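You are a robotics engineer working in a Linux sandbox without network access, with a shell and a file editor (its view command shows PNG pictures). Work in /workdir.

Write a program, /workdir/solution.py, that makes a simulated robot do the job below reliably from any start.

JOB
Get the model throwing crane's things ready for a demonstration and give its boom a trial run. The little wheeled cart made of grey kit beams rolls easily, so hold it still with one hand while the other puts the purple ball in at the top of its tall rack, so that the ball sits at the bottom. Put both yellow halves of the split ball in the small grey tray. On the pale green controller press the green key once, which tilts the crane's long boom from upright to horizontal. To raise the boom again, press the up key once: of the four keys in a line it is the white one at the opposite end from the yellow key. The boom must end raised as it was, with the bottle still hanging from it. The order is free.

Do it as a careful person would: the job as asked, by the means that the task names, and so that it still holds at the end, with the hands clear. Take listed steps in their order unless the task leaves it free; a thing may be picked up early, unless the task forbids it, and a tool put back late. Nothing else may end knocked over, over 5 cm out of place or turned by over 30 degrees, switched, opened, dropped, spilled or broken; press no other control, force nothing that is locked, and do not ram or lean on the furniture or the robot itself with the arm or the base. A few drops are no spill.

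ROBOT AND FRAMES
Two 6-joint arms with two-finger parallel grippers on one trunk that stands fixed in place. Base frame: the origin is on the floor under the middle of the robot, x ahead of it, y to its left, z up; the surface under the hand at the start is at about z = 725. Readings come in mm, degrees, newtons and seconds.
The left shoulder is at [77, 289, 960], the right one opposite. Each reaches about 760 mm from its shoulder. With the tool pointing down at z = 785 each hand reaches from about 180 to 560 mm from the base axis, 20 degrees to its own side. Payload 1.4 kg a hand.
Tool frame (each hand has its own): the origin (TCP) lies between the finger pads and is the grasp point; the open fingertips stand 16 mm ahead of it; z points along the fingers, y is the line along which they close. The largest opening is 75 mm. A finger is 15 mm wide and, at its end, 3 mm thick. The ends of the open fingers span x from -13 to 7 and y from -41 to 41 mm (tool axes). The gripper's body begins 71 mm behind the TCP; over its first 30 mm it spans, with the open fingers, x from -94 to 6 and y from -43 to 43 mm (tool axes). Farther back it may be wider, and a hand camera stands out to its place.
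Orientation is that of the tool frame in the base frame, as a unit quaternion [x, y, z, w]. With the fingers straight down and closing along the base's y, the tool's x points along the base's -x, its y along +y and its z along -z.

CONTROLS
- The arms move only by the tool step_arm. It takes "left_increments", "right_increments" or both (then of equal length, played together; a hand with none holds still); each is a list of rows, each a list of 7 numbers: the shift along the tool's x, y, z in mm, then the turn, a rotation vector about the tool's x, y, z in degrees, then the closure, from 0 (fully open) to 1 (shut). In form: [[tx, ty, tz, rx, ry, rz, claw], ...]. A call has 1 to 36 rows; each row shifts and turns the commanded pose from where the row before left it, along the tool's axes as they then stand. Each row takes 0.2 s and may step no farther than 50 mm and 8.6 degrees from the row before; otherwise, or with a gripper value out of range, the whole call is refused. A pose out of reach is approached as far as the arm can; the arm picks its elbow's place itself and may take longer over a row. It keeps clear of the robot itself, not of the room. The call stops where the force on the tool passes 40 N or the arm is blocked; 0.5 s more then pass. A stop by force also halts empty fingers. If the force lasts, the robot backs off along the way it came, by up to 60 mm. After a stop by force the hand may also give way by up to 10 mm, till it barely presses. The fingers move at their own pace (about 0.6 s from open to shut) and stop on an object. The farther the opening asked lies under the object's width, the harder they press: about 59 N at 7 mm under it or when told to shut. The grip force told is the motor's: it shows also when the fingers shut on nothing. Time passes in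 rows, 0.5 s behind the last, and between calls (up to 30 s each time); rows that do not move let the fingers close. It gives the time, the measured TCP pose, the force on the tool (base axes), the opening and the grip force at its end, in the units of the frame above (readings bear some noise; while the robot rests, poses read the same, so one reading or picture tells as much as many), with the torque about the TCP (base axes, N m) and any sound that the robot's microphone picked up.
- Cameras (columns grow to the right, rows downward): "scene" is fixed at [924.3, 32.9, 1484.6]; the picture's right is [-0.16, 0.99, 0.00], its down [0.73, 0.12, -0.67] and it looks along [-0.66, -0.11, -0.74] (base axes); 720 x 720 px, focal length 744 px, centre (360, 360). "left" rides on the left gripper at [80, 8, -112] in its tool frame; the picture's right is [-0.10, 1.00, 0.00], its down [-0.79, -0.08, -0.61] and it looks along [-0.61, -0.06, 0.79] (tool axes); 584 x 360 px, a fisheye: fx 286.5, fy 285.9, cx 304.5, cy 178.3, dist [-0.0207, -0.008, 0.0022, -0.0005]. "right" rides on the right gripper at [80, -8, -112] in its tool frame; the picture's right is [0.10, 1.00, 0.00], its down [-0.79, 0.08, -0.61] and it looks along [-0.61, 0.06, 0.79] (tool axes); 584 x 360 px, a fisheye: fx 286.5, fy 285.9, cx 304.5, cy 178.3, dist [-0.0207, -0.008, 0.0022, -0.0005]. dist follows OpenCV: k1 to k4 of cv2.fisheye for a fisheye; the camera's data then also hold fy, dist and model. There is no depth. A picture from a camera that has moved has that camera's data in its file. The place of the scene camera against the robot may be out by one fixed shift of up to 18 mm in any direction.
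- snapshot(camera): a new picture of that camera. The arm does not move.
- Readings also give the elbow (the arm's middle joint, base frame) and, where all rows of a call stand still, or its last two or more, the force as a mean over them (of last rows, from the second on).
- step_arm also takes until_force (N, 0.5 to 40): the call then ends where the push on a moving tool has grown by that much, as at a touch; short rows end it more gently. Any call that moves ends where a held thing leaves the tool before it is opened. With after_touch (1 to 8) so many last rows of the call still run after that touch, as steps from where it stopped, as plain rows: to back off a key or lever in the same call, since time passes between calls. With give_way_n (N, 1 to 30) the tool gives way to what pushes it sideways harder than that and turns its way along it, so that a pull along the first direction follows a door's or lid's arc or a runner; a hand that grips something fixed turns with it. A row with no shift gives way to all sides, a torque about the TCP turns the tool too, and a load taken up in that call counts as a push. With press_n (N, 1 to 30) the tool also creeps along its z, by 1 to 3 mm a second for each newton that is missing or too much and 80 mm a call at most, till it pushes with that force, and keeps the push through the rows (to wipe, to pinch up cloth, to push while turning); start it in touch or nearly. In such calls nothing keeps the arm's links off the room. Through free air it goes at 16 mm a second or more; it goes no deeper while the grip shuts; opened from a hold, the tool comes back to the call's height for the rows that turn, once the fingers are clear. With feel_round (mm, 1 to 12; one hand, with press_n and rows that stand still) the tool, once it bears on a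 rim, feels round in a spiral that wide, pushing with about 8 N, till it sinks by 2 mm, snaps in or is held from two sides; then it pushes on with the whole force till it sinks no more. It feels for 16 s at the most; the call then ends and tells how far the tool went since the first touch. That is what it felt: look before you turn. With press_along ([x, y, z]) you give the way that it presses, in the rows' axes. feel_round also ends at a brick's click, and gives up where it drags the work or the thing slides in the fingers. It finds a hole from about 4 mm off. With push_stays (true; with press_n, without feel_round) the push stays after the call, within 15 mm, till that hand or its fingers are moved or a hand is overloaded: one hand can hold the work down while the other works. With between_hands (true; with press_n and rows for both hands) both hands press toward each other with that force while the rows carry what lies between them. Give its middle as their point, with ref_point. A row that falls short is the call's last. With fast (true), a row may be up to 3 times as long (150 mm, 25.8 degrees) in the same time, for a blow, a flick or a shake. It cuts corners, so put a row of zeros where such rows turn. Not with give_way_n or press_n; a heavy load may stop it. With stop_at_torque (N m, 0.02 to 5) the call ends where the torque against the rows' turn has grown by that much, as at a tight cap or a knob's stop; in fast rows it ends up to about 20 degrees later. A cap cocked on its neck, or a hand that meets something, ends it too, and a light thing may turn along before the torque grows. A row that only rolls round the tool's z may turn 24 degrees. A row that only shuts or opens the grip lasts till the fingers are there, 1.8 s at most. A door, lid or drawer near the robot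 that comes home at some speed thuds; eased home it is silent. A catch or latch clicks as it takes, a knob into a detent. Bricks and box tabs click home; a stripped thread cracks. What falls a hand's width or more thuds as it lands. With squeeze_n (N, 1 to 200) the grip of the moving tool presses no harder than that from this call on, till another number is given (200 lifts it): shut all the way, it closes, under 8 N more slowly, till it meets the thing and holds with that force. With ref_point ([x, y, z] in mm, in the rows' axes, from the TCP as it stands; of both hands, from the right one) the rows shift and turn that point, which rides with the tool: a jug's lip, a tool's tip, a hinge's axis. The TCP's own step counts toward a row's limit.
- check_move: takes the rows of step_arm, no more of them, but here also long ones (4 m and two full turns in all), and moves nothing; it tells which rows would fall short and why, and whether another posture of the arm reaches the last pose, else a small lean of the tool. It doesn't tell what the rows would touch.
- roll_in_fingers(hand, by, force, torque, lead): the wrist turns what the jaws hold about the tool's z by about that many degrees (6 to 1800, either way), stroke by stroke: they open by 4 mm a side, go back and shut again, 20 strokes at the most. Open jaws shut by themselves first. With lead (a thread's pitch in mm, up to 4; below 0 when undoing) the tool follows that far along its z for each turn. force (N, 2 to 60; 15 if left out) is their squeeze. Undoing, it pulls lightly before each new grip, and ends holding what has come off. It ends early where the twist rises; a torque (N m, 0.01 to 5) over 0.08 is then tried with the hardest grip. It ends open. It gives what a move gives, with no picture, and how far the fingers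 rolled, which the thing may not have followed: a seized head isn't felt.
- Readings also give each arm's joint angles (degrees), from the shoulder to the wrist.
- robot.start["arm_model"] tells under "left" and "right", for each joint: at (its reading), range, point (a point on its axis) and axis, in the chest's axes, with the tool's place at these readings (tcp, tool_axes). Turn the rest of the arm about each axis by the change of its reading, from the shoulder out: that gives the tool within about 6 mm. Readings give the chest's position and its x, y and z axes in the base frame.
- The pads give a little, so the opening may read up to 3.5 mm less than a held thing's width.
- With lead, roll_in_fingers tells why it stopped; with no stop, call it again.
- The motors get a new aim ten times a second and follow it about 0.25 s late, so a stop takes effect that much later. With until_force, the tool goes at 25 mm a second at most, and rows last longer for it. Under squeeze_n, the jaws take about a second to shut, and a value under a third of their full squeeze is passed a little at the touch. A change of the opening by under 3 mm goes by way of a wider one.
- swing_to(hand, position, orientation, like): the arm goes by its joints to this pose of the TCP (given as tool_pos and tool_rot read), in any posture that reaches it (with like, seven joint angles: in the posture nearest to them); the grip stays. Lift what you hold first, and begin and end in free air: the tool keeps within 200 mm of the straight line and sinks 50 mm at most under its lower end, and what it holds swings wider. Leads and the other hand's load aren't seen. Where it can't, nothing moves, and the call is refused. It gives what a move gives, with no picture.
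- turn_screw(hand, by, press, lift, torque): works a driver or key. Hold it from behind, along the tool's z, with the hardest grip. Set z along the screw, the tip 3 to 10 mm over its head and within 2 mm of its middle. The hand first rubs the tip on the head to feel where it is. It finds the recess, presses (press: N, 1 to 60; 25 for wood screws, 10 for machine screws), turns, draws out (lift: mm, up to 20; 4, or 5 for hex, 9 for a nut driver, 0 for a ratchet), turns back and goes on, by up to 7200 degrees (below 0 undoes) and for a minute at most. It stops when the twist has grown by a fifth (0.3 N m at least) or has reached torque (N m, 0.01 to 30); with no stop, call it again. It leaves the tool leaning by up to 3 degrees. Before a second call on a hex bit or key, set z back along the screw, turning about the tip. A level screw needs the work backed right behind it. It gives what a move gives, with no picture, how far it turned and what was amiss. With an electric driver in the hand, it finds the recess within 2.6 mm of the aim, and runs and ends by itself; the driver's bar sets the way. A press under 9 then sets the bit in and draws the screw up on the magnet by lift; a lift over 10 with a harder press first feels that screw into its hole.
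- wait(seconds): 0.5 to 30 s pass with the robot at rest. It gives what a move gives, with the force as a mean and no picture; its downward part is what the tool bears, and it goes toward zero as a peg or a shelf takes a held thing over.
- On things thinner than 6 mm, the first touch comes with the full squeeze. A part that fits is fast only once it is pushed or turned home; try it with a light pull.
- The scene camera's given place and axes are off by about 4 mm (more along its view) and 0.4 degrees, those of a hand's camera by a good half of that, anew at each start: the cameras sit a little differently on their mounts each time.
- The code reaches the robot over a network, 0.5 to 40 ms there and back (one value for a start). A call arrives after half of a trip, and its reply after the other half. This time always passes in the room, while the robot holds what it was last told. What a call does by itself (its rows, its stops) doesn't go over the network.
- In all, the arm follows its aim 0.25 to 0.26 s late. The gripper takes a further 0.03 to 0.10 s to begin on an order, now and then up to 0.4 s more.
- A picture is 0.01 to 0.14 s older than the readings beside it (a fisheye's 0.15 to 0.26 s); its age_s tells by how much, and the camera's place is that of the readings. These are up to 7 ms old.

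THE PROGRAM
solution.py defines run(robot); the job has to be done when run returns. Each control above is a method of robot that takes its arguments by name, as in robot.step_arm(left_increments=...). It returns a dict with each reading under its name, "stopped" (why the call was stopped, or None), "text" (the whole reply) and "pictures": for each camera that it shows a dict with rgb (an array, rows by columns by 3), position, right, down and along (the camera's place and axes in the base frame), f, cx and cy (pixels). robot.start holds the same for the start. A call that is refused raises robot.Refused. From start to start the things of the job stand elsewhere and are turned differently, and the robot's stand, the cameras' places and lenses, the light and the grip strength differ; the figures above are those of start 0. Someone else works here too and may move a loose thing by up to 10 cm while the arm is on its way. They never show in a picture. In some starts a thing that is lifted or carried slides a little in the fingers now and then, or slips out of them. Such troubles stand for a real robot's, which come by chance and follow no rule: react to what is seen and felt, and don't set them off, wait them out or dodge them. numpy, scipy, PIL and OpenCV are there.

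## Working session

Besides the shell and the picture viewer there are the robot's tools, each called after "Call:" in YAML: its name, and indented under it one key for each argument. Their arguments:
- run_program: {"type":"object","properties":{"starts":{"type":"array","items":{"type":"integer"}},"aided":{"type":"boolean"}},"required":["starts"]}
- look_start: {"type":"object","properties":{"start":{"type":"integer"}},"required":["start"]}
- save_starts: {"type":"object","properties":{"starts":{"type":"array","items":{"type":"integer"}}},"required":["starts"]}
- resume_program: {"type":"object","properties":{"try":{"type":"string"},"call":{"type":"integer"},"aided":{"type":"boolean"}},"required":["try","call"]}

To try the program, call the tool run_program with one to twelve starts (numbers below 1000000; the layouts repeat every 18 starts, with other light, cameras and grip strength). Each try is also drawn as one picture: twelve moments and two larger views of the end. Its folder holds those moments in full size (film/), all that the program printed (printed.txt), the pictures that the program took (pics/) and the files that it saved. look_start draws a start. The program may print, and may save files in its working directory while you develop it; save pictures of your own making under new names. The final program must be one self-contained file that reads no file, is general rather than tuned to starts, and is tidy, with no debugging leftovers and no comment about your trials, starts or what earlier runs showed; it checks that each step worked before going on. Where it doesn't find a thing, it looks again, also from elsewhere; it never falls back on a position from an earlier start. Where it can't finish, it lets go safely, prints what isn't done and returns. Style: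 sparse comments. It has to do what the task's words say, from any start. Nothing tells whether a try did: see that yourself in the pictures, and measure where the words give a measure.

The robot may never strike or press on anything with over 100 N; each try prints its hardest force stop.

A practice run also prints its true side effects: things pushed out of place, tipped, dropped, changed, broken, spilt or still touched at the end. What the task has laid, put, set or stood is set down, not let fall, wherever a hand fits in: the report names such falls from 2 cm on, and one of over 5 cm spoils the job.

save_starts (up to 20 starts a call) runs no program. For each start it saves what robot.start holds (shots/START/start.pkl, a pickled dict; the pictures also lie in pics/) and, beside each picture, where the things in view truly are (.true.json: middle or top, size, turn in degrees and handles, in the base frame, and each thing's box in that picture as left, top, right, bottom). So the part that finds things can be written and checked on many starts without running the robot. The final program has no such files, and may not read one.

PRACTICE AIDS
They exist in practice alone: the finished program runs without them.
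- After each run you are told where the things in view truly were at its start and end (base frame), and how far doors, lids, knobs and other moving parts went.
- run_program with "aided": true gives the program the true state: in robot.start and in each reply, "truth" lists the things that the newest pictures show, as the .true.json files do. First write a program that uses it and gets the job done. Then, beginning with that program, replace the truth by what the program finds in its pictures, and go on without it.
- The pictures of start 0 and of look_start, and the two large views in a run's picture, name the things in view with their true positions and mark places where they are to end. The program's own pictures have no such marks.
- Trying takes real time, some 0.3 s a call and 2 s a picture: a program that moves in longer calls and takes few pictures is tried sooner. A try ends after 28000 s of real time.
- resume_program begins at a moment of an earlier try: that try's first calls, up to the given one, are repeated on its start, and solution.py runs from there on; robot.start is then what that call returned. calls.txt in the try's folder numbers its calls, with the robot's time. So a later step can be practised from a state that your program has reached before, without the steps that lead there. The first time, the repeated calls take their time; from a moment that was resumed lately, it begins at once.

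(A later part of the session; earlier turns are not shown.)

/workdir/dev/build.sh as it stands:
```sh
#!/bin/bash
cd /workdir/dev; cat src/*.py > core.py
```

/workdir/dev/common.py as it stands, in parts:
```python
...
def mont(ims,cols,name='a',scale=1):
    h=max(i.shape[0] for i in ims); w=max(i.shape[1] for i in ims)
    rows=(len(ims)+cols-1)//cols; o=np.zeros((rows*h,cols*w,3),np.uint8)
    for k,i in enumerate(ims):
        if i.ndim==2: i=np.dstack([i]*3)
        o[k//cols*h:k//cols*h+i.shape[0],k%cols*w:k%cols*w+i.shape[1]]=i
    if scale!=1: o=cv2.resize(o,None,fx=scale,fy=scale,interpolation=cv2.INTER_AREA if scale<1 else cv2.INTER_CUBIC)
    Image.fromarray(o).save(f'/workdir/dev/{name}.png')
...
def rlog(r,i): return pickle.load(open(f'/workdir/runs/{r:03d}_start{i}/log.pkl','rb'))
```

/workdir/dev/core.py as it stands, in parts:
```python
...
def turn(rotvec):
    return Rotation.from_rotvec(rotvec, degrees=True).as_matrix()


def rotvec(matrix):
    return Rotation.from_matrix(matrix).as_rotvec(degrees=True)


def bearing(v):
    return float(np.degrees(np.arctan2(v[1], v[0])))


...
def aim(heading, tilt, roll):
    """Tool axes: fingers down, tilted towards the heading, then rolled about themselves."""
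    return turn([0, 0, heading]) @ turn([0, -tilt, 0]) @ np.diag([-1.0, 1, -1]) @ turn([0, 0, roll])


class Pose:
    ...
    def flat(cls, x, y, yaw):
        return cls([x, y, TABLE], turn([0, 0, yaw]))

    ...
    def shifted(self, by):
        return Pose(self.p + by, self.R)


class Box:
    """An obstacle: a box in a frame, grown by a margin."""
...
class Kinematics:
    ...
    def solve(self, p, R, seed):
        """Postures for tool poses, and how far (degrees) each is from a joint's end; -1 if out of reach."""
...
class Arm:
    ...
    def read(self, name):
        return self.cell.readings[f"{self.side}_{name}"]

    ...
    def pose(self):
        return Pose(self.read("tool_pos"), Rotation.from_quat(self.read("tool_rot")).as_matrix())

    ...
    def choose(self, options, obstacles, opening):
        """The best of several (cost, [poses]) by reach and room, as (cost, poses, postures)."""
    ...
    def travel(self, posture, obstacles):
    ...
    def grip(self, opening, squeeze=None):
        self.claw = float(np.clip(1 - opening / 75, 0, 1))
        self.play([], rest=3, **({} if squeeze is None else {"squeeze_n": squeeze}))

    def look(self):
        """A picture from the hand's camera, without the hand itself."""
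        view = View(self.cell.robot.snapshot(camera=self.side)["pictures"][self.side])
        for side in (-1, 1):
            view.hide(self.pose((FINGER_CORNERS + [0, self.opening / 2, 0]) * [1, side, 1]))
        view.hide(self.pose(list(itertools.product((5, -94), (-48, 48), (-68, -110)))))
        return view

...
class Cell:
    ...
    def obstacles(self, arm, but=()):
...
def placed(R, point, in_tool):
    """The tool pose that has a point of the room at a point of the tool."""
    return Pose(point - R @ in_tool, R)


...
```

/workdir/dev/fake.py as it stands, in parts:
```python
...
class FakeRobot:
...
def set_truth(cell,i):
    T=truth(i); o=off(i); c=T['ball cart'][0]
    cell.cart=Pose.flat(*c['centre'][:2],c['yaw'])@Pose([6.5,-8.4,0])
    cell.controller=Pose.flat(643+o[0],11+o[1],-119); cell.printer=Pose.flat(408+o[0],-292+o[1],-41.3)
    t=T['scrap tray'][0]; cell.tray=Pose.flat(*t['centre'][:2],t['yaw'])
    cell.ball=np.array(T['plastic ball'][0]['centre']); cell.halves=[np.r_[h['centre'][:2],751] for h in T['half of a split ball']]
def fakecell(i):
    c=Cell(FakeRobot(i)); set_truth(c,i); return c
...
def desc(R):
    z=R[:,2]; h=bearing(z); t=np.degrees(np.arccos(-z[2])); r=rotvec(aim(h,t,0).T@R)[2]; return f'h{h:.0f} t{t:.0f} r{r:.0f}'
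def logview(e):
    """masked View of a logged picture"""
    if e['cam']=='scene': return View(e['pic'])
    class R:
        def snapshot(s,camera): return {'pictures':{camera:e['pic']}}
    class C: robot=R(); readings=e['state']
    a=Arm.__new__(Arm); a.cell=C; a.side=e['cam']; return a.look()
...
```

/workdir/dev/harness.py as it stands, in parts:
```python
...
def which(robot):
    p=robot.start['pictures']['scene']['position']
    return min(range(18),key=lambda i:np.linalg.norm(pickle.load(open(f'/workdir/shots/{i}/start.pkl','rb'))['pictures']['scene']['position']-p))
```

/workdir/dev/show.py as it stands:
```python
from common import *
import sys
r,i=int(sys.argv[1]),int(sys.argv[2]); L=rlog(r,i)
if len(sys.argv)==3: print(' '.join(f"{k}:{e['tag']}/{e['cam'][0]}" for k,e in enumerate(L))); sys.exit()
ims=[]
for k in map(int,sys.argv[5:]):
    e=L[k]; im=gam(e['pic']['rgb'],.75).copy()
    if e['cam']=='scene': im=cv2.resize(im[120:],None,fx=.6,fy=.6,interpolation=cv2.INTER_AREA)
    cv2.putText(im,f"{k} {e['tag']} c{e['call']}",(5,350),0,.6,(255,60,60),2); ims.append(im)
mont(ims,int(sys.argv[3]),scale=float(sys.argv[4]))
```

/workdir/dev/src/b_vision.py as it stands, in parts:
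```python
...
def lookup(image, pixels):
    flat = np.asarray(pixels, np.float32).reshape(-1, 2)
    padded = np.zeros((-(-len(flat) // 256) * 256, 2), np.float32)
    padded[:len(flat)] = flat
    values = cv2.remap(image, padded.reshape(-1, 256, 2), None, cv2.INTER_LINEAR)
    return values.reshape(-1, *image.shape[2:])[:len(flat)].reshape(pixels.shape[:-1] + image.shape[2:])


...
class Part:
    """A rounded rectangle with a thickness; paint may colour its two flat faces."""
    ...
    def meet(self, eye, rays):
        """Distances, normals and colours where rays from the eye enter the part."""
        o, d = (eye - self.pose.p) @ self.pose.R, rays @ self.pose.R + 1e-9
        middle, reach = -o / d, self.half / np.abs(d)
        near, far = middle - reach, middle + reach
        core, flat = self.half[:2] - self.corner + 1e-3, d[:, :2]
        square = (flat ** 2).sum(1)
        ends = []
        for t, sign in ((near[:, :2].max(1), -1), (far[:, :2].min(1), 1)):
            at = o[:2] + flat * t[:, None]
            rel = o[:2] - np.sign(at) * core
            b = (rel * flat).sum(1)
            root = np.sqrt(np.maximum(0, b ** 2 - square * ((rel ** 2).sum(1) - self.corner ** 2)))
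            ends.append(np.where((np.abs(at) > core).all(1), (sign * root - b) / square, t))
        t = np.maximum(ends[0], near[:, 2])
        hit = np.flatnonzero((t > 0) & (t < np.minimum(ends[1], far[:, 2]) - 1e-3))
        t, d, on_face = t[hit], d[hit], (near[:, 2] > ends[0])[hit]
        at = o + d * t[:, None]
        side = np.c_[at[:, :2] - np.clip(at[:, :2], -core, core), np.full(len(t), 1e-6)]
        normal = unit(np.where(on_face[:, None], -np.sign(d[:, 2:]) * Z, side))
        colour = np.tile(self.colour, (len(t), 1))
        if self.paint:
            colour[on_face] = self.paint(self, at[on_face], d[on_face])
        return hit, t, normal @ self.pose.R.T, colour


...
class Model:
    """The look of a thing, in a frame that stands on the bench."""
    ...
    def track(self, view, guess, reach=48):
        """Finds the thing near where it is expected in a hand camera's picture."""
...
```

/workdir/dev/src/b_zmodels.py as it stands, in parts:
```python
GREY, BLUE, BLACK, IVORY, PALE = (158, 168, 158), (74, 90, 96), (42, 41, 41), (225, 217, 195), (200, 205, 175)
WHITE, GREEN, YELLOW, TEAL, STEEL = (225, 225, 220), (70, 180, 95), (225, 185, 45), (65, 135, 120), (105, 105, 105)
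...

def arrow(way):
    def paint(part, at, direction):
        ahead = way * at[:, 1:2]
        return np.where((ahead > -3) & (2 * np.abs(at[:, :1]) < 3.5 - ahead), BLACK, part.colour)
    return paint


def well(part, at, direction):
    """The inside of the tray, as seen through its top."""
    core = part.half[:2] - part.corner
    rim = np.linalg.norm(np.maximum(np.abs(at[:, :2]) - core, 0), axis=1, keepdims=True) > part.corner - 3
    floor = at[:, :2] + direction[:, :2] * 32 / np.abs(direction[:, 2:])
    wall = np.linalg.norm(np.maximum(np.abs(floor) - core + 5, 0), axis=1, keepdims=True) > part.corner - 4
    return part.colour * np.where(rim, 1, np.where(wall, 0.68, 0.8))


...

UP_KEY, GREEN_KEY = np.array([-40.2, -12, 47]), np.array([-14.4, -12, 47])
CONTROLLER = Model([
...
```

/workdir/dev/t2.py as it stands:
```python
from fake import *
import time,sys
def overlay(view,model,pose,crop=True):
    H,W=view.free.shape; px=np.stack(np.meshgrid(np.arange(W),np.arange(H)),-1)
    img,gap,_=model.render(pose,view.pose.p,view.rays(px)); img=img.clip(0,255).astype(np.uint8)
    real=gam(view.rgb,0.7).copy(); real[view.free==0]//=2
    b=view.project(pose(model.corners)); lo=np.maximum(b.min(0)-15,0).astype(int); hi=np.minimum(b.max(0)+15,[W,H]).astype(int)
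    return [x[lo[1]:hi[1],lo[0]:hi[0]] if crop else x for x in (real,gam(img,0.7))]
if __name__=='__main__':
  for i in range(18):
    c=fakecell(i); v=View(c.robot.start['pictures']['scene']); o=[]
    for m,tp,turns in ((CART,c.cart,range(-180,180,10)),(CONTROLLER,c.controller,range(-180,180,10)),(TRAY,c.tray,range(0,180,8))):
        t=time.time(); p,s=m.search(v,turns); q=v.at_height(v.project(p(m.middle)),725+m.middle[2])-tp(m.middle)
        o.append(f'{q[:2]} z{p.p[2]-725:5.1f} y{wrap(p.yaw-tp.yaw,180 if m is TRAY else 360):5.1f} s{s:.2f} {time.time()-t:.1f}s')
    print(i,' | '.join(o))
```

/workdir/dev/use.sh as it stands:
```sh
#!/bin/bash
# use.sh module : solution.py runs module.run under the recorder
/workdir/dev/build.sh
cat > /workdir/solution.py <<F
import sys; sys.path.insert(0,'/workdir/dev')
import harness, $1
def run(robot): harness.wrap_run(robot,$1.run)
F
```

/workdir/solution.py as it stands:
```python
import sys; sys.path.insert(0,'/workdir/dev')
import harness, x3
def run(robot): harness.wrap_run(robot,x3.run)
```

View /workdir/dev/a.png

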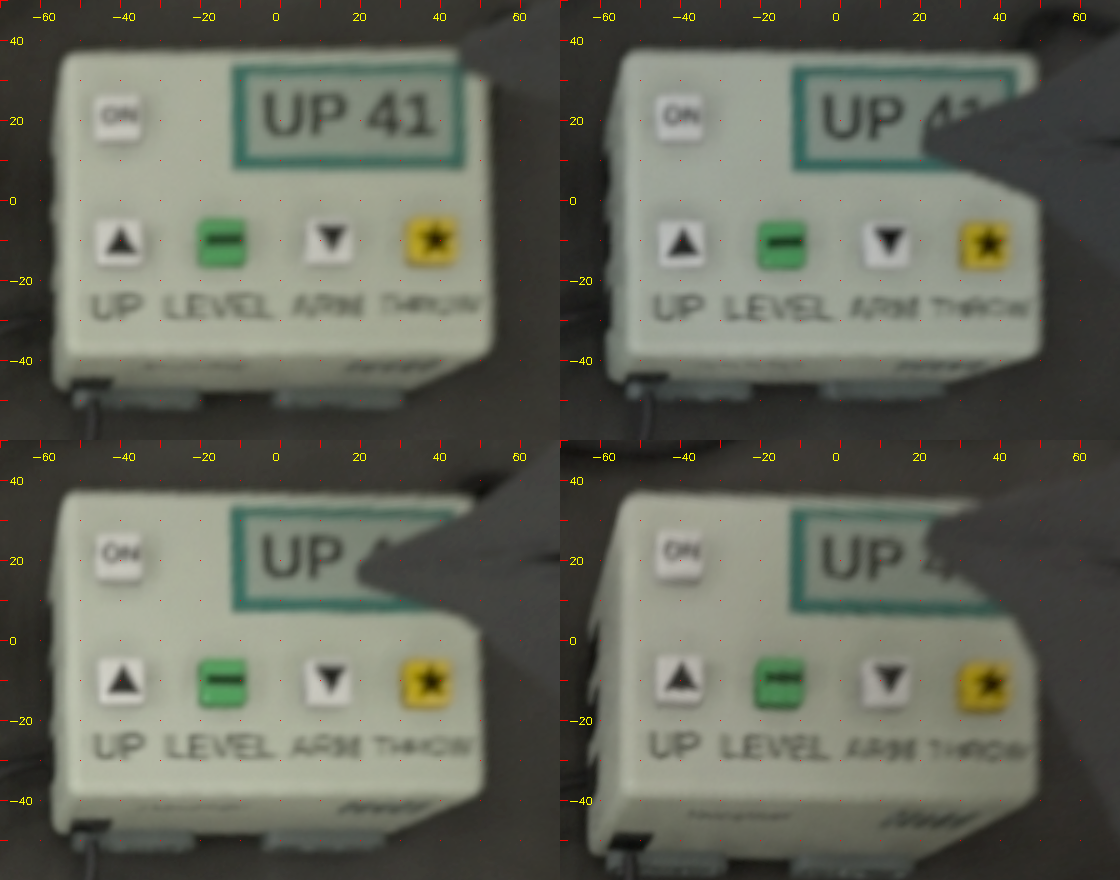

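```bash
cd /workdir/dev; python3 - <<'E'
p='src/b_zmodels.py'; s=open(p).read()
a=s.index("def arrow("); b=s.index("def well(")
s=s[:a]+s[b:]
a=s.index("UP_KEY, GREEN_KEY ="); b=s.index("TRAY = ")
s=s[:a]+'''UP_KEY, GREEN_KEY = np.array([-39.0, -11, 47]), np.array([-13.0, -11, 47])
DISPLAY = np.array([18.5, 20.5, 44.5])


def draw_panel():
    """The controller's top, four pixels to the millimetre."""
    image = np.full((400, 480, 3), PALE, np.uint8)

    def fill(colour, centre, outline):
        cv2.fillPoly(image, [np.int32((np.array(outline) + centre[:2]) * [4, -4] + [240, 200])], colour)

    square, arrow = np.array([(-1, -1), (1, -1), (1, 1), (-1, 1)]), np.array([(-4, -3), (4, -3), (0, 4)])
    star = [(r * np.sin(a), r * np.cos(a)) for r, a in zip([4.4, 1.8] * 5, np.radians(range(0, 360, 36)))]
    fill(TEAL, DISPLAY, square * [29, 13])
    fill((160, 170, 148), DISPLAY, square * [26, 10])
    for x, y, colour, sign in ((-39, -11, WHITE, arrow), (-13, -11, GREEN, square * [4.2, 1.1]), (13, -11, WHITE, -arrow),
                               (39, -11, YELLOW, star), (-39, 21, WHITE, square * [4, 0.5])):
        fill(colour, (x, y), square * 6)
        fill(BLACK, (x, y), sign)
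    for x, width in ((-39, 12), (-14, 26), (13.5, 18), (39, 24)):
        fill((150, 153, 130), (x, -26.5), square * [width / 2, 2.5])
    return image


def panel(part, at, direction):
    return lookup(PANEL, part.pose(at)[:, :2] * [4, -4] + [240, 200])


PANEL = draw_panel()
CONTROLLER = Model([Part(PALE, (0, 0, 25), (108, 76, 38), 4, paint=panel)] + [
    Part(colour, (x, y, 45), (11, 11, 4), 1.2, paint=panel)
    for x, y, colour in ((-39, -11, WHITE), (-13, -11, GREEN), (13, -11, WHITE), (39, -11, YELLOW), (-39, 21, WHITE))])
'''+s[b:]
open(p,'w').write(s)
p='src/b_vision.py'; s=open(p).read()
s=s.replace("        if self.paint:\n","        if self.paint and on_face.any():\n")
open(p,'w').write(s)
p='fake.py'; s=open(p).read()
s=s.replace("Pose.flat(643+o[0],11+o[1],-119)","Pose.flat(640+o[0],30+o[1],-119)@Pose([13,11,0])")
open(p,'w').write(s)
E
./build.sh; cat > cmp.py <<'E'
from t2 import *
def rs(x,h=330): f=min(h/x.shape[0],h/x.shape[1]); return cv2.resize(x,None,fx=f,fy=f,interpolation=cv2.INTER_CUBIC)
def pair(v,m,p,h=330): return [rs(x,h) for x in overlay(v,m,p)]
E
cat > /tmp/v.py <<'E'
import sys; sys.path.insert(0,'/workdir/dev')
from cmp import *
ims=[]
for r,i,k in ((5,3,0),(5,16,0),(8,1,0),(8,1,1),(8,1,3),(8,1,4),(7,0,20),(7,0,33)):
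    e=rlog(r,i)[k]; v=logview(e); c=fakecell(i); p,s=CONTROLLER.track(v,c.controller.shifted([0,0,10])); print(e['tag'],round(s,2),p.p-c.controller.p,rotvec(p.R@c.controller.R.T),'green',p(GREEN_KEY)-c.controller(GREEN_KEY),'up',p(UP_KEY)-c.controller(UP_KEY))
    ims+=pair(v,CONTROLLER,p,300)
mont(ims,4)
E
python3 /tmp/v.py | cut -c1-220
```

```text
key 0.78 [-1.1  7.7 -4.8] [-0.3  2.  -1.2] green [ 0.8  8.  -4.8] up [ 1.3  7.7 -5.3]
key 0.76 [ 1.6 -7.  11.9] [-3.7 -1.8  1. ] green [-0.2 -4.1 10.6] up [-0.6 -3.9  9.5]
key 0.62 [ -3.5 -10.1  21.5] [-4.2 -2.9  1.2] green [-6.2 -6.8 19.9] up [-6.6 -6.6 18.9]
key 0.55 [ -5.6 -13.4  20. ] [-3.7 -3.4  1.5] green [ -8.8 -10.6  18.5] up [ -9.4 -10.3  17.7]
key 0.63 [ -6.9 -15.   21.4] [-4.6 -3.4  1.4] green [-10.1 -11.4  19.6] up [-10.6 -11.1  18.5]
key 0.47 [-10.2 -14.1  21.5] [-5.3 -2.9  1.7] green [-13.1  -9.9  19.5] up [-13.7  -9.6  18. ]
key8 0.54 [  0.9 -13.8  21.4] [-4.3 -4.6  1.5] green [ -3.3 -10.5  19.6] up [ -3.9 -10.2  18.9]
key8 0.48 [  2.3 -12.1  20.5] [-4.2 -5.4  2.2] green [-2.7 -8.9 18.6] up [-3.6 -8.5 18. ]
```

View /workdir/dev/a.png

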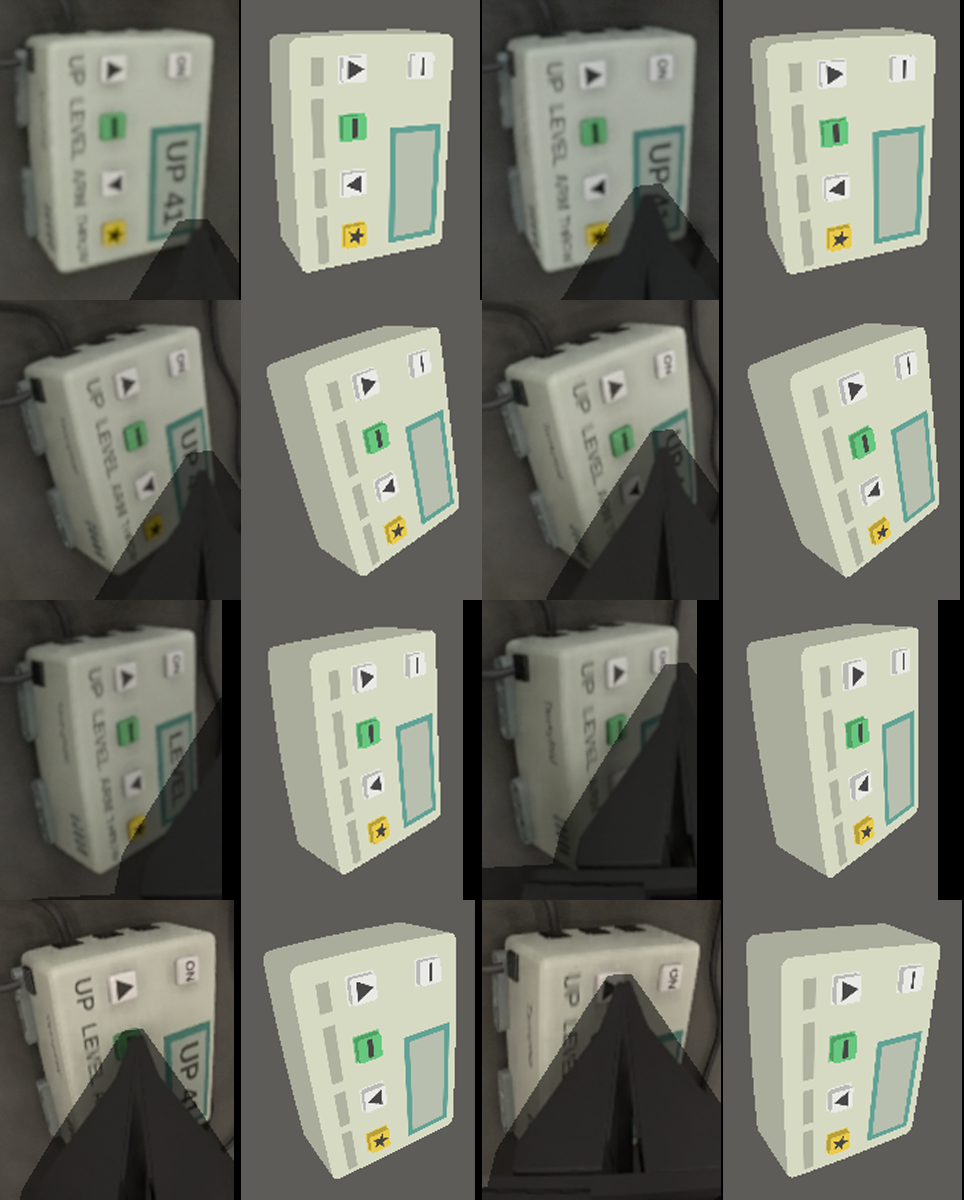

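```bash
cd /workdir/dev; python3 show.py 3 2; python3 show.py 4 2; cat > /tmp/v.py <<'E'
import sys; sys.path.insert(0,'/workdir/dev')
from cmp import *
ims=[]
for r,i,k,o in ((7,0,46,[-8,-5,5]),(7,0,57,[15,0,0]),(5,16,10,[0,0,0])):
    e=rlog(r,i)[k]; v=logview(e); c=fakecell(i); p,s=CART.track(v,c.cart.shifted(o)); print(e['tag'],round(s,2),p.p-c.cart.p,rotvec(p.R@c.cart.R.T))
    ims+=pair(v,CART,p,520)
mont(ims[0::2]+ims[1::2],3)
E
python3 /tmp/v.py | cut -c1-220
```

```text
0:/l 1:/s 2:/l 3:/s 4:/l 5:/s 6:/s 7:/l 8:/r 9:/s 10:/s 11:/s 12:/l
0:g/s 1:g/s 2:g/s 3:g/s 4:key/l 5:key/l 6:key/l 7:key/l 8:key/l 9:key/s
hold2 0.23 [ -7.2 -14.9  28.9] [-9.3 -1.2 -0.7]
dropped 0.27 [-0.2 -2.1  2.6] [-0.1  5.2 -1.8]
drop 0.33 [-3.7 -4.9  5.2] [-1.5  2.6  0. ]
```

View /workdir/dev/a.png

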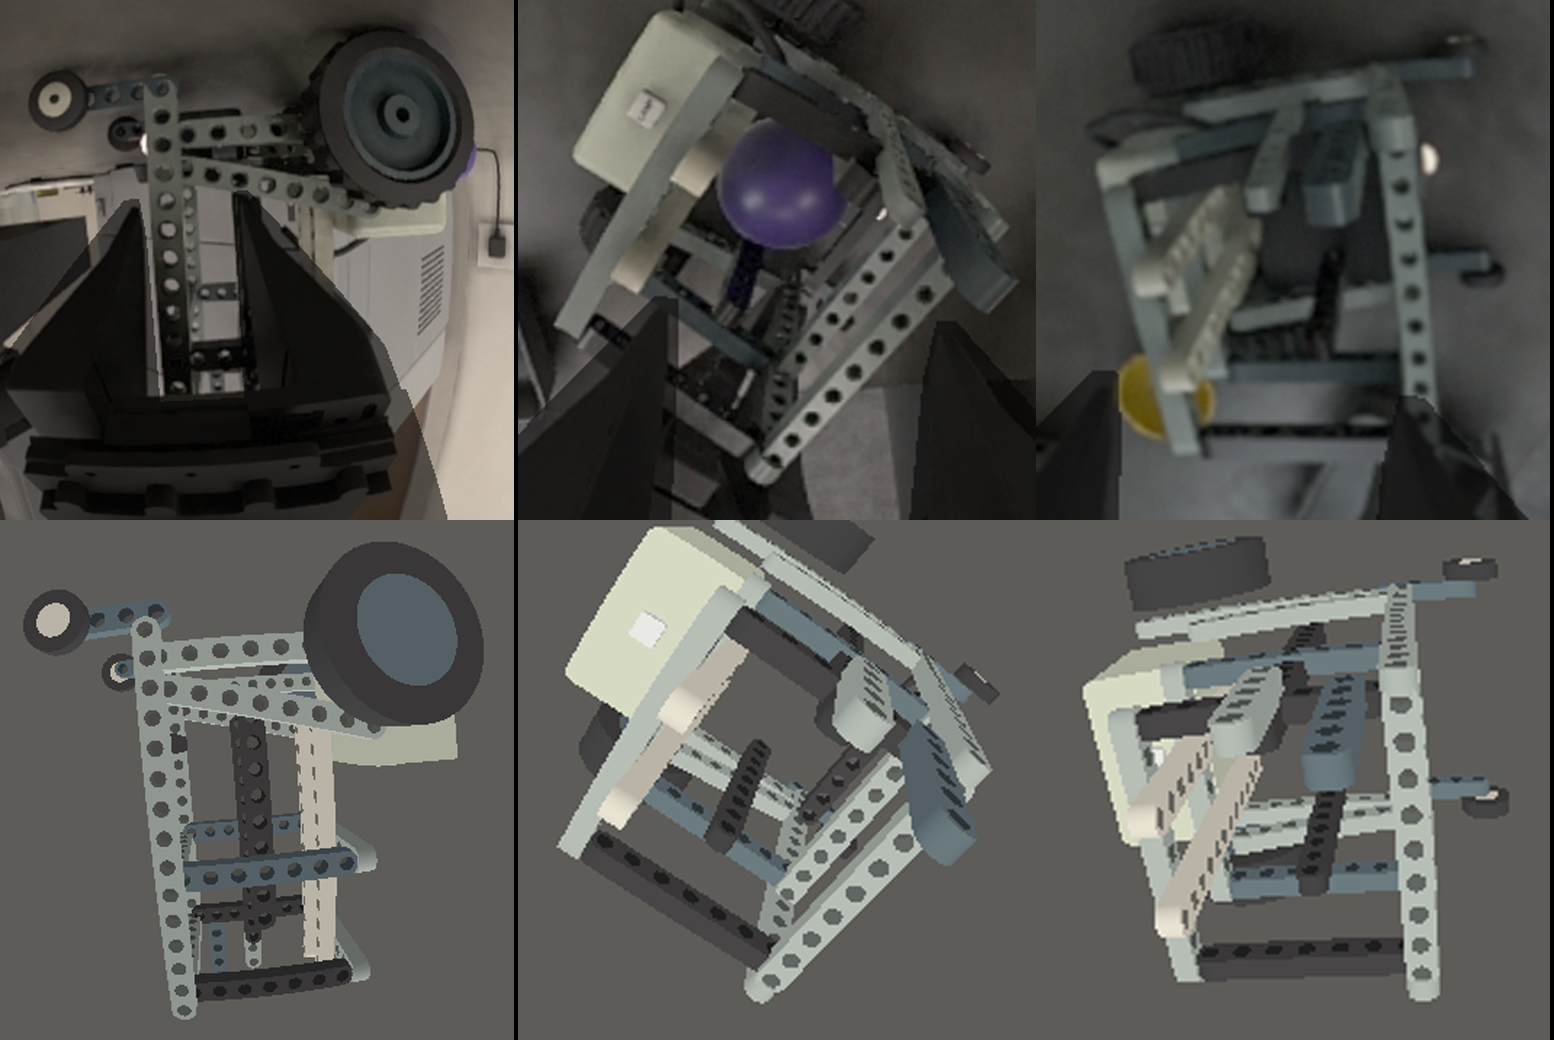

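```bash
cd /workdir/dev; cat > x4.py <<'E'
from fake import *
import harness
def run(robot):
    c=Cell(robot); set_truth(c,harness.which(robot)); L,R=c.left,c.right
    home={L:L.joints,R:R.joints}
    q,_=R.kin.solve(np.array([[230,-200,1010.]]),aim(15,0,0)[None],R.joints); R.travel(q[0],c.obstacles(R)); home[R]=R.joints
    L.grip(0); R.grip(0)
    for arm,views in ((L,[(180,10),(200,15),(160,15),(135,20),(180,35),(215,35),(140,45),(180,60),(110,60),(240,60),(180,85)]),(R,[(0,85),(0,60),(-60,60),(60,60),(0,35),(40,35),(-35,35),(70,40),(20,15),(-10,15),(90,70)])):
        for az,el in views:
            d=c.cart.R@np.array([np.cos(np.radians(az))*np.cos(np.radians(el)),np.sin(np.radians(az))*np.cos(np.radians(el)),np.sin(np.radians(el))])
            opts=[]
            for dist in (200,225,250):
              eye=c.cart([0,0,105])+d*dist
              for roll in range(-180,180,15):
                for dip in (-8,4):
                  Rm=aim(bearing(-d),90-el,roll)@turn([0,dip,0]); opts.append((dist*.02-4,[placed(Rm,eye,np.array([80,0,-112.]))]))
            obs=c.obstacles(arm)+[Box(c.cart,(-55,-39,0),(42,41,162),14)]
            cost,P,q=arm.choose(opts,obs,0); print(arm.side,az,el,round(cost,1),desc(P[0].R))
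            if cost<12:
                try: arm.travel(q[0],c.obstacles(arm))
                except Trouble as t: print(t); continue
                robot.tag=f'o{az},{el}'; arm.look()
        arm.travel(home[arm],c.obstacles(arm))
E
./use.sh x4
```

```text
(no output)
```

Call:
run_program:
  starts: [0]
  aided: true

```text
start 0: the program ran to its end; ended at 120 s after 40 calls; force stops 0; side effects: none; picture: runs/009_start0/film.png
truly, at the start (base frame, mm): ball cart middle [323.0, -133.0, 834.0], turned -87.0 degrees; plastic ball middle [499.0, -235.0, 751.0], turned -77.0 degrees; cart ball rack top [315.0, -140.0, 770.0], turned -87.0 degrees; half of a split ball middle [525.0, 155.0, 738.0], turned -55.0 degrees; grey scrap tray top [431.0, 78.0, 728.0], turned -135.0 degrees; half of a split ball middle [502.0, -35.0, 738.0], turned -135.0 degrees; level key middle [640.0, 30.0, 770.0], slid to -0.0 (shut 0.0, open 2.0); up key middle [652.0, 52.0, 770.0], slid to -0.0 (shut 0.0, open 2.0); ball gate middle [282.0, -138.0, 781.0], turned to 0.0 degrees (shut 0.0, open 95.0); cart lamp key middle [379.0, -130.0, 796.0], slid to -0.0 (shut 0.0, open 2.0); cart wheel middle [362.0, -198.0, 753.0], turned to 0.0 degrees (shut 0.0, open 360.0); cart wheel middle [355.0, -65.0, 753.0], turned to 0.0 degrees (shut 0.0, open 360.0); cart front wheel middle [254.0, -190.0, 736.0], turned to 0.0 degrees (shut 0.0, open 360.0); cart front wheel middle [249.0, -83.0, 736.0], turned to 0.0 degrees (shut 0.0, open 360.0); scrap tray middle [431.0, 78.0, 742.0], turned -135.0 degrees; angle sensor cable middle [586.0, 183.0, 810.0]
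truly, at the end (base frame, mm): ball cart middle [323.0, -133.0, 834.0], turned -87.0 degrees; plastic ball middle [499.0, -235.0, 751.0], turned -77.0 degrees; cart ball rack top [315.0, -140.0, 770.0], turned -87.0 degrees; half of a split ball middle [525.0, 155.0, 738.0], turned -55.0 degrees; grey scrap tray top [431.0, 78.0, 728.0], turned -135.0 degrees; half of a split ball middle [502.0, -35.0, 738.0], turned -135.0 degrees; level key middle [640.0, 30.0, 770.0], slid to -0.0 (shut 0.0, open 2.0); up key middle [652.0, 52.0, 770.0], slid to -0.0 (shut 0.0, open 2.0); ball gate middle [282.0, -138.0, 781.0], turned to 0.0 degrees (shut 0.0, open 95.0); scrap tray middle [431.0, 78.0, 742.0], turned -135.0 degrees; cart lamp key middle [379.0, -130.0, 796.0], slid to -0.0 (shut 0.0, open 2.0); cart front wheel middle [254.0, -190.0, 736.0], turned to 0.0 degrees (shut 0.0, open 360.0); printer front flap middle [280.0, -456.0, 935.0], turned to -0.0 degrees (shut 0.0, open 88.0); cart wheel middle [355.0, -65.0, 753.0], turned to 0.0 degrees (shut 0.0, open 360.0); cart wheel middle [362.0, -198.0, 753.0], turned to 0.0 degrees (shut 0.0, open 360.0); cart front wheel middle [249.0, -83.0, 736.0], turned to 0.0 degrees (shut 0.0, open 360.0)
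truly, parts that move: level key slides from 0 (shut) to 2 (open) mm: -0 at the start, -0 to -0 on the way, -0 at the end; up key slides from 0 (shut) to 2 (open) mm: -0 at the start, -0 to -0 on the way, -0 at the end; ball gate turns from 0 (shut) to 95 (open) degrees: 0 at the start, 0 to 0 on the way, 0 at the end; cart lamp key slides from 0 (shut) to 2 (open) mm: -0 at the start, -0 to -0 on the way, -0 at the end; cart wheel turns from 0 (shut) to 360 (open) degrees: 0 at the start, 0 to 0 on the way, 0 at the end; cart wheel turns from 0 (shut) to 360 (open) degrees: 0 at the start, 0 to 0 on the way, 0 at the end; cart front wheel turns from 0 (shut) to 360 (open) degrees: 0 at the start, 0 to 0 on the way, 0 at the end; cart front wheel turns from 0 (shut) to 360 (open) degrees: 0 at the start, 0 to 0 on the way, 0 at the end
.0 h55 t52 r-32
right 70 40 1004.5 h163 t46 r0
right 20 15 260.5 h109 t75 r-91
right -10 15 93.9 h79 t76 r-106
right 90 70 1.4 h-170 t17 r37
real 199
```

```bash
cd /workdir/dev; cat ../runs/009_start0/out.txt | cut -c1-200; n=$(python3 show.py 9 0 | wc -w); python3 show.py 9 0 4 0.66 $(seq 0 $((n-1)))
```

```text
left 180 10 0.0 h-79 t80 r-89
left 200 15 0.0 h-71 t75 r-91
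left 160 15 0.0 h-106 t71 r15
left 135 20 1.5 h-140 t66 r117
left 180 35 0.0 h-80 t50 r-130
left 215 35 0.0 h-42 t53 r-99
left 140 45 0.0 h-124 t42 r32
left 180 60 0.0 h-74 t25 r-123
left 110 60 1003.3 h-150 t32 r126
left 240 60 0.0 h-13 t33 r-63
left 180 85 7.2 h29 t4 r-34
right 0 85 0.0 h44 t5 r-109
right 0 60 0.0 h100 t37 r-24
right -60 60 0.0 h48 t27 r-106
right 60 60 2.2 h155 t26 r17
right 0 35 23.9 h90 t52 r-32
right 40 35 320.8 h128 t56 r-108
right -35 35 0.0 h55 t52 r-32
right 70 40 1004.5 h163 t46 r0
right 20 15 260.5 h109 t75 r-91
right -10 15 93.9 h79 t76 r-106
right 90 70 1.4 h-170 t17 r37
real 199
```

View /workdir/dev/a.png

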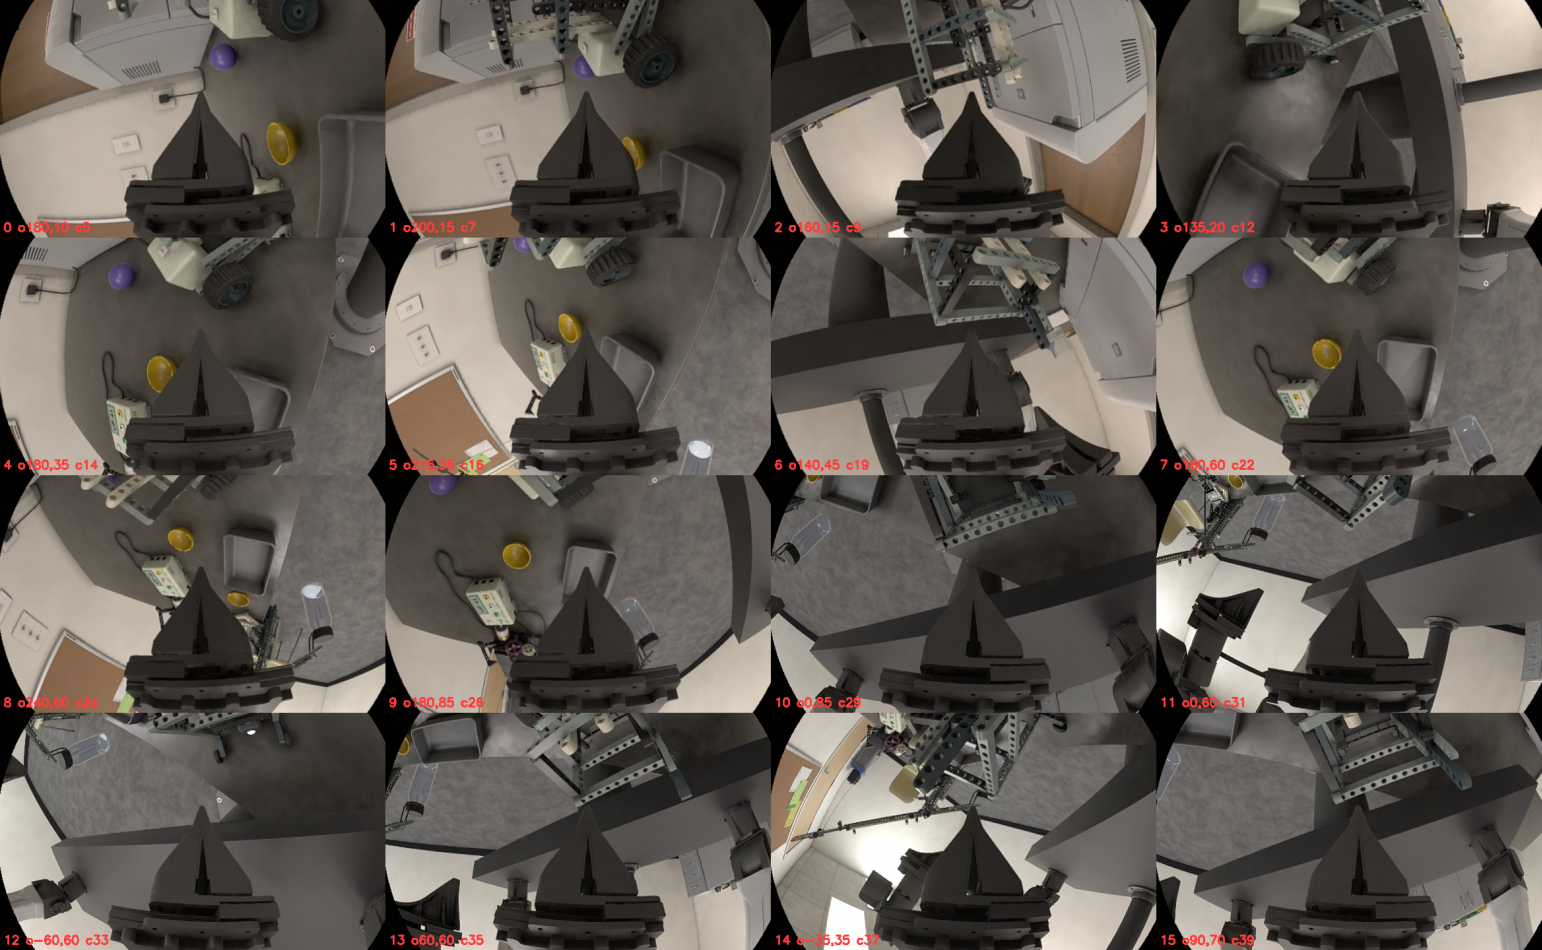

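```bash
cd /workdir/dev; python3 - <<'E'
s=open('x4.py').read()
s=s.replace("for dip in (-8,4):","for dip in (22,28):").replace("L.grip(0); R.grip(0)","").replace("arm.choose(opts,obs,0)","arm.choose(opts,obs,75)").replace("(200,225,250)","(215,240,265)")
open('x4.py','w').write(s)
from fake import *
R=aim(0,0,0); print((R@turn([0,25,0])).T@R[:,2])
E
./use.sh x4
```

```text
[-0.4  0.   0.9]
```

Call:
run_program:
  starts: [0]
  aided: true

```text
start 0: the program ran to its end; ended at 142 s after 40 calls; force stops 0; side effects: none; picture: runs/010_start0/film.png
truly, at the start (base frame, mm): ball cart middle [323.0, -133.0, 834.0], turned -87.0 degrees; plastic ball middle [499.0, -235.0, 751.0], turned -77.0 degrees; cart ball rack top [315.0, -140.0, 770.0], turned -87.0 degrees; half of a split ball middle [525.0, 155.0, 738.0], turned -55.0 degrees; grey scrap tray top [431.0, 78.0, 728.0], turned -135.0 degrees; half of a split ball middle [502.0, -35.0, 738.0], turned -135.0 degrees; level key middle [640.0, 30.0, 770.0], slid to -0.0 (shut 0.0, open 2.0); up key middle [652.0, 52.0, 770.0], slid to -0.0 (shut 0.0, open 2.0); ball gate middle [282.0, -138.0, 781.0], turned to 0.0 degrees (shut 0.0, open 95.0); cart lamp key middle [379.0, -130.0, 796.0], slid to -0.0 (shut 0.0, open 2.0); cart wheel middle [362.0, -198.0, 753.0], turned to 0.0 degrees (shut 0.0, open 360.0); cart wheel middle [355.0, -65.0, 753.0], turned to 0.0 degrees (shut 0.0, open 360.0); cart front wheel middle [254.0, -190.0, 736.0], turned to 0.0 degrees (shut 0.0, open 360.0); cart front wheel middle [249.0, -83.0, 736.0], turned to 0.0 degrees (shut 0.0, open 360.0); scrap tray middle [431.0, 78.0, 742.0], turned -135.0 degrees; angle sensor cable middle [586.0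, 183.0, 810.0]
truly, at the end (base frame, mm): ball cart middle [323.0, -133.0, 834.0], turned -87.0 degrees; plastic ball middle [499.0, -235.0, 751.0], turned -77.0 degrees; cart ball rack top [315.0, -140.0, 770.0], turned -87.0 degrees; half of a split ball middle [525.0, 155.0, 738.0], turned -55.0 degrees; grey scrap tray top [431.0, 78.0, 728.0], turned -135.0 degrees; half of a split ball middle [502.0, -35.0, 738.0], turned -135.0 degrees; level key middle [640.0, 30.0, 770.0], slid to -0.0 (shut 0.0, open 2.0); up key middle [652.0, 52.0, 770.0], slid to -0.0 (shut 0.0, open 2.0); ball gate middle [282.0, -138.0, 781.0], turned to 0.0 degrees (shut 0.0, open 95.0); scrap tray middle [431.0, 78.0, 742.0], turned -135.0 degrees; cart lamp key middle [379.0, -130.0, 796.0], slid to -0.0 (shut 0.0, open 2.0); cart front wheel middle [254.0, -190.0, 736.0], turned to 0.0 degrees (shut 0.0, open 360.0); printer front flap middle [280.0, -456.0, 935.0], turned to -0.0 degrees (shut 0.0, open 88.0); cart wheel middle [355.0, -65.0, 753.0], turned to 0.0 degrees (shut 0.0, open 360.0); cart wheel middle [362.0, -198.0, 753.0], turned to 0.0 degrees (shut 0.0, open 360.0); cart front wheel middle [249.0, -83.0, 736.0], turned to 0.0 degrees (shut 0.0, open 360.0)
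truly, parts that move: level key slides from 0 (shut) to 2 (open) mm: -0 at the start, -0 to -0 on the way, -0 at the end; up key slides from 0 (shut) to 2 (open) mm: -0 at the start, -0 to -0 on the way, -0 at the end; ball gate turns from 0 (shut) to 95 (open) degrees: 0 at the start, 0 to 0 on the way, 0 at the end; cart lamp key slides from 0 (shut) to 2 (open) mm: -0 at the start, -0 to -0 on the way, -0 at the end; cart wheel turns from 0 (shut) to 360 (open) degrees: 0 at the start, 0 to 0 on the way, 0 at the end; cart wheel turns from 0 (shut) to 360 (open) degrees: 0 at the start, 0 to 0 on the way, 0 at the end; cart front wheel turns from 0 (shut) to 360 (open) degrees: 0 at the start, 0 to 0 on the way, 0 at the end; cart front wheel turns from 0 (shut) to 360 (open) degrees: 0 at the start, 0 to 0 on the way, 0 at the end
0.8 h48 t34 r-22
right 70 40 1004.8 h-177 t32 r46
right 20 15 164.3 h90 t76 r-96
right -10 15 6.3 h66 t52 r-38
right 90 70 2.6 h-68 t14 r136
real 246
```

```bash
cd /workdir/dev; n=$(python3 show.py 10 0 | wc -w); python3 show.py 10 0 4 0.6 $(seq 0 $((n-1)))
```

```text
(no output)
```

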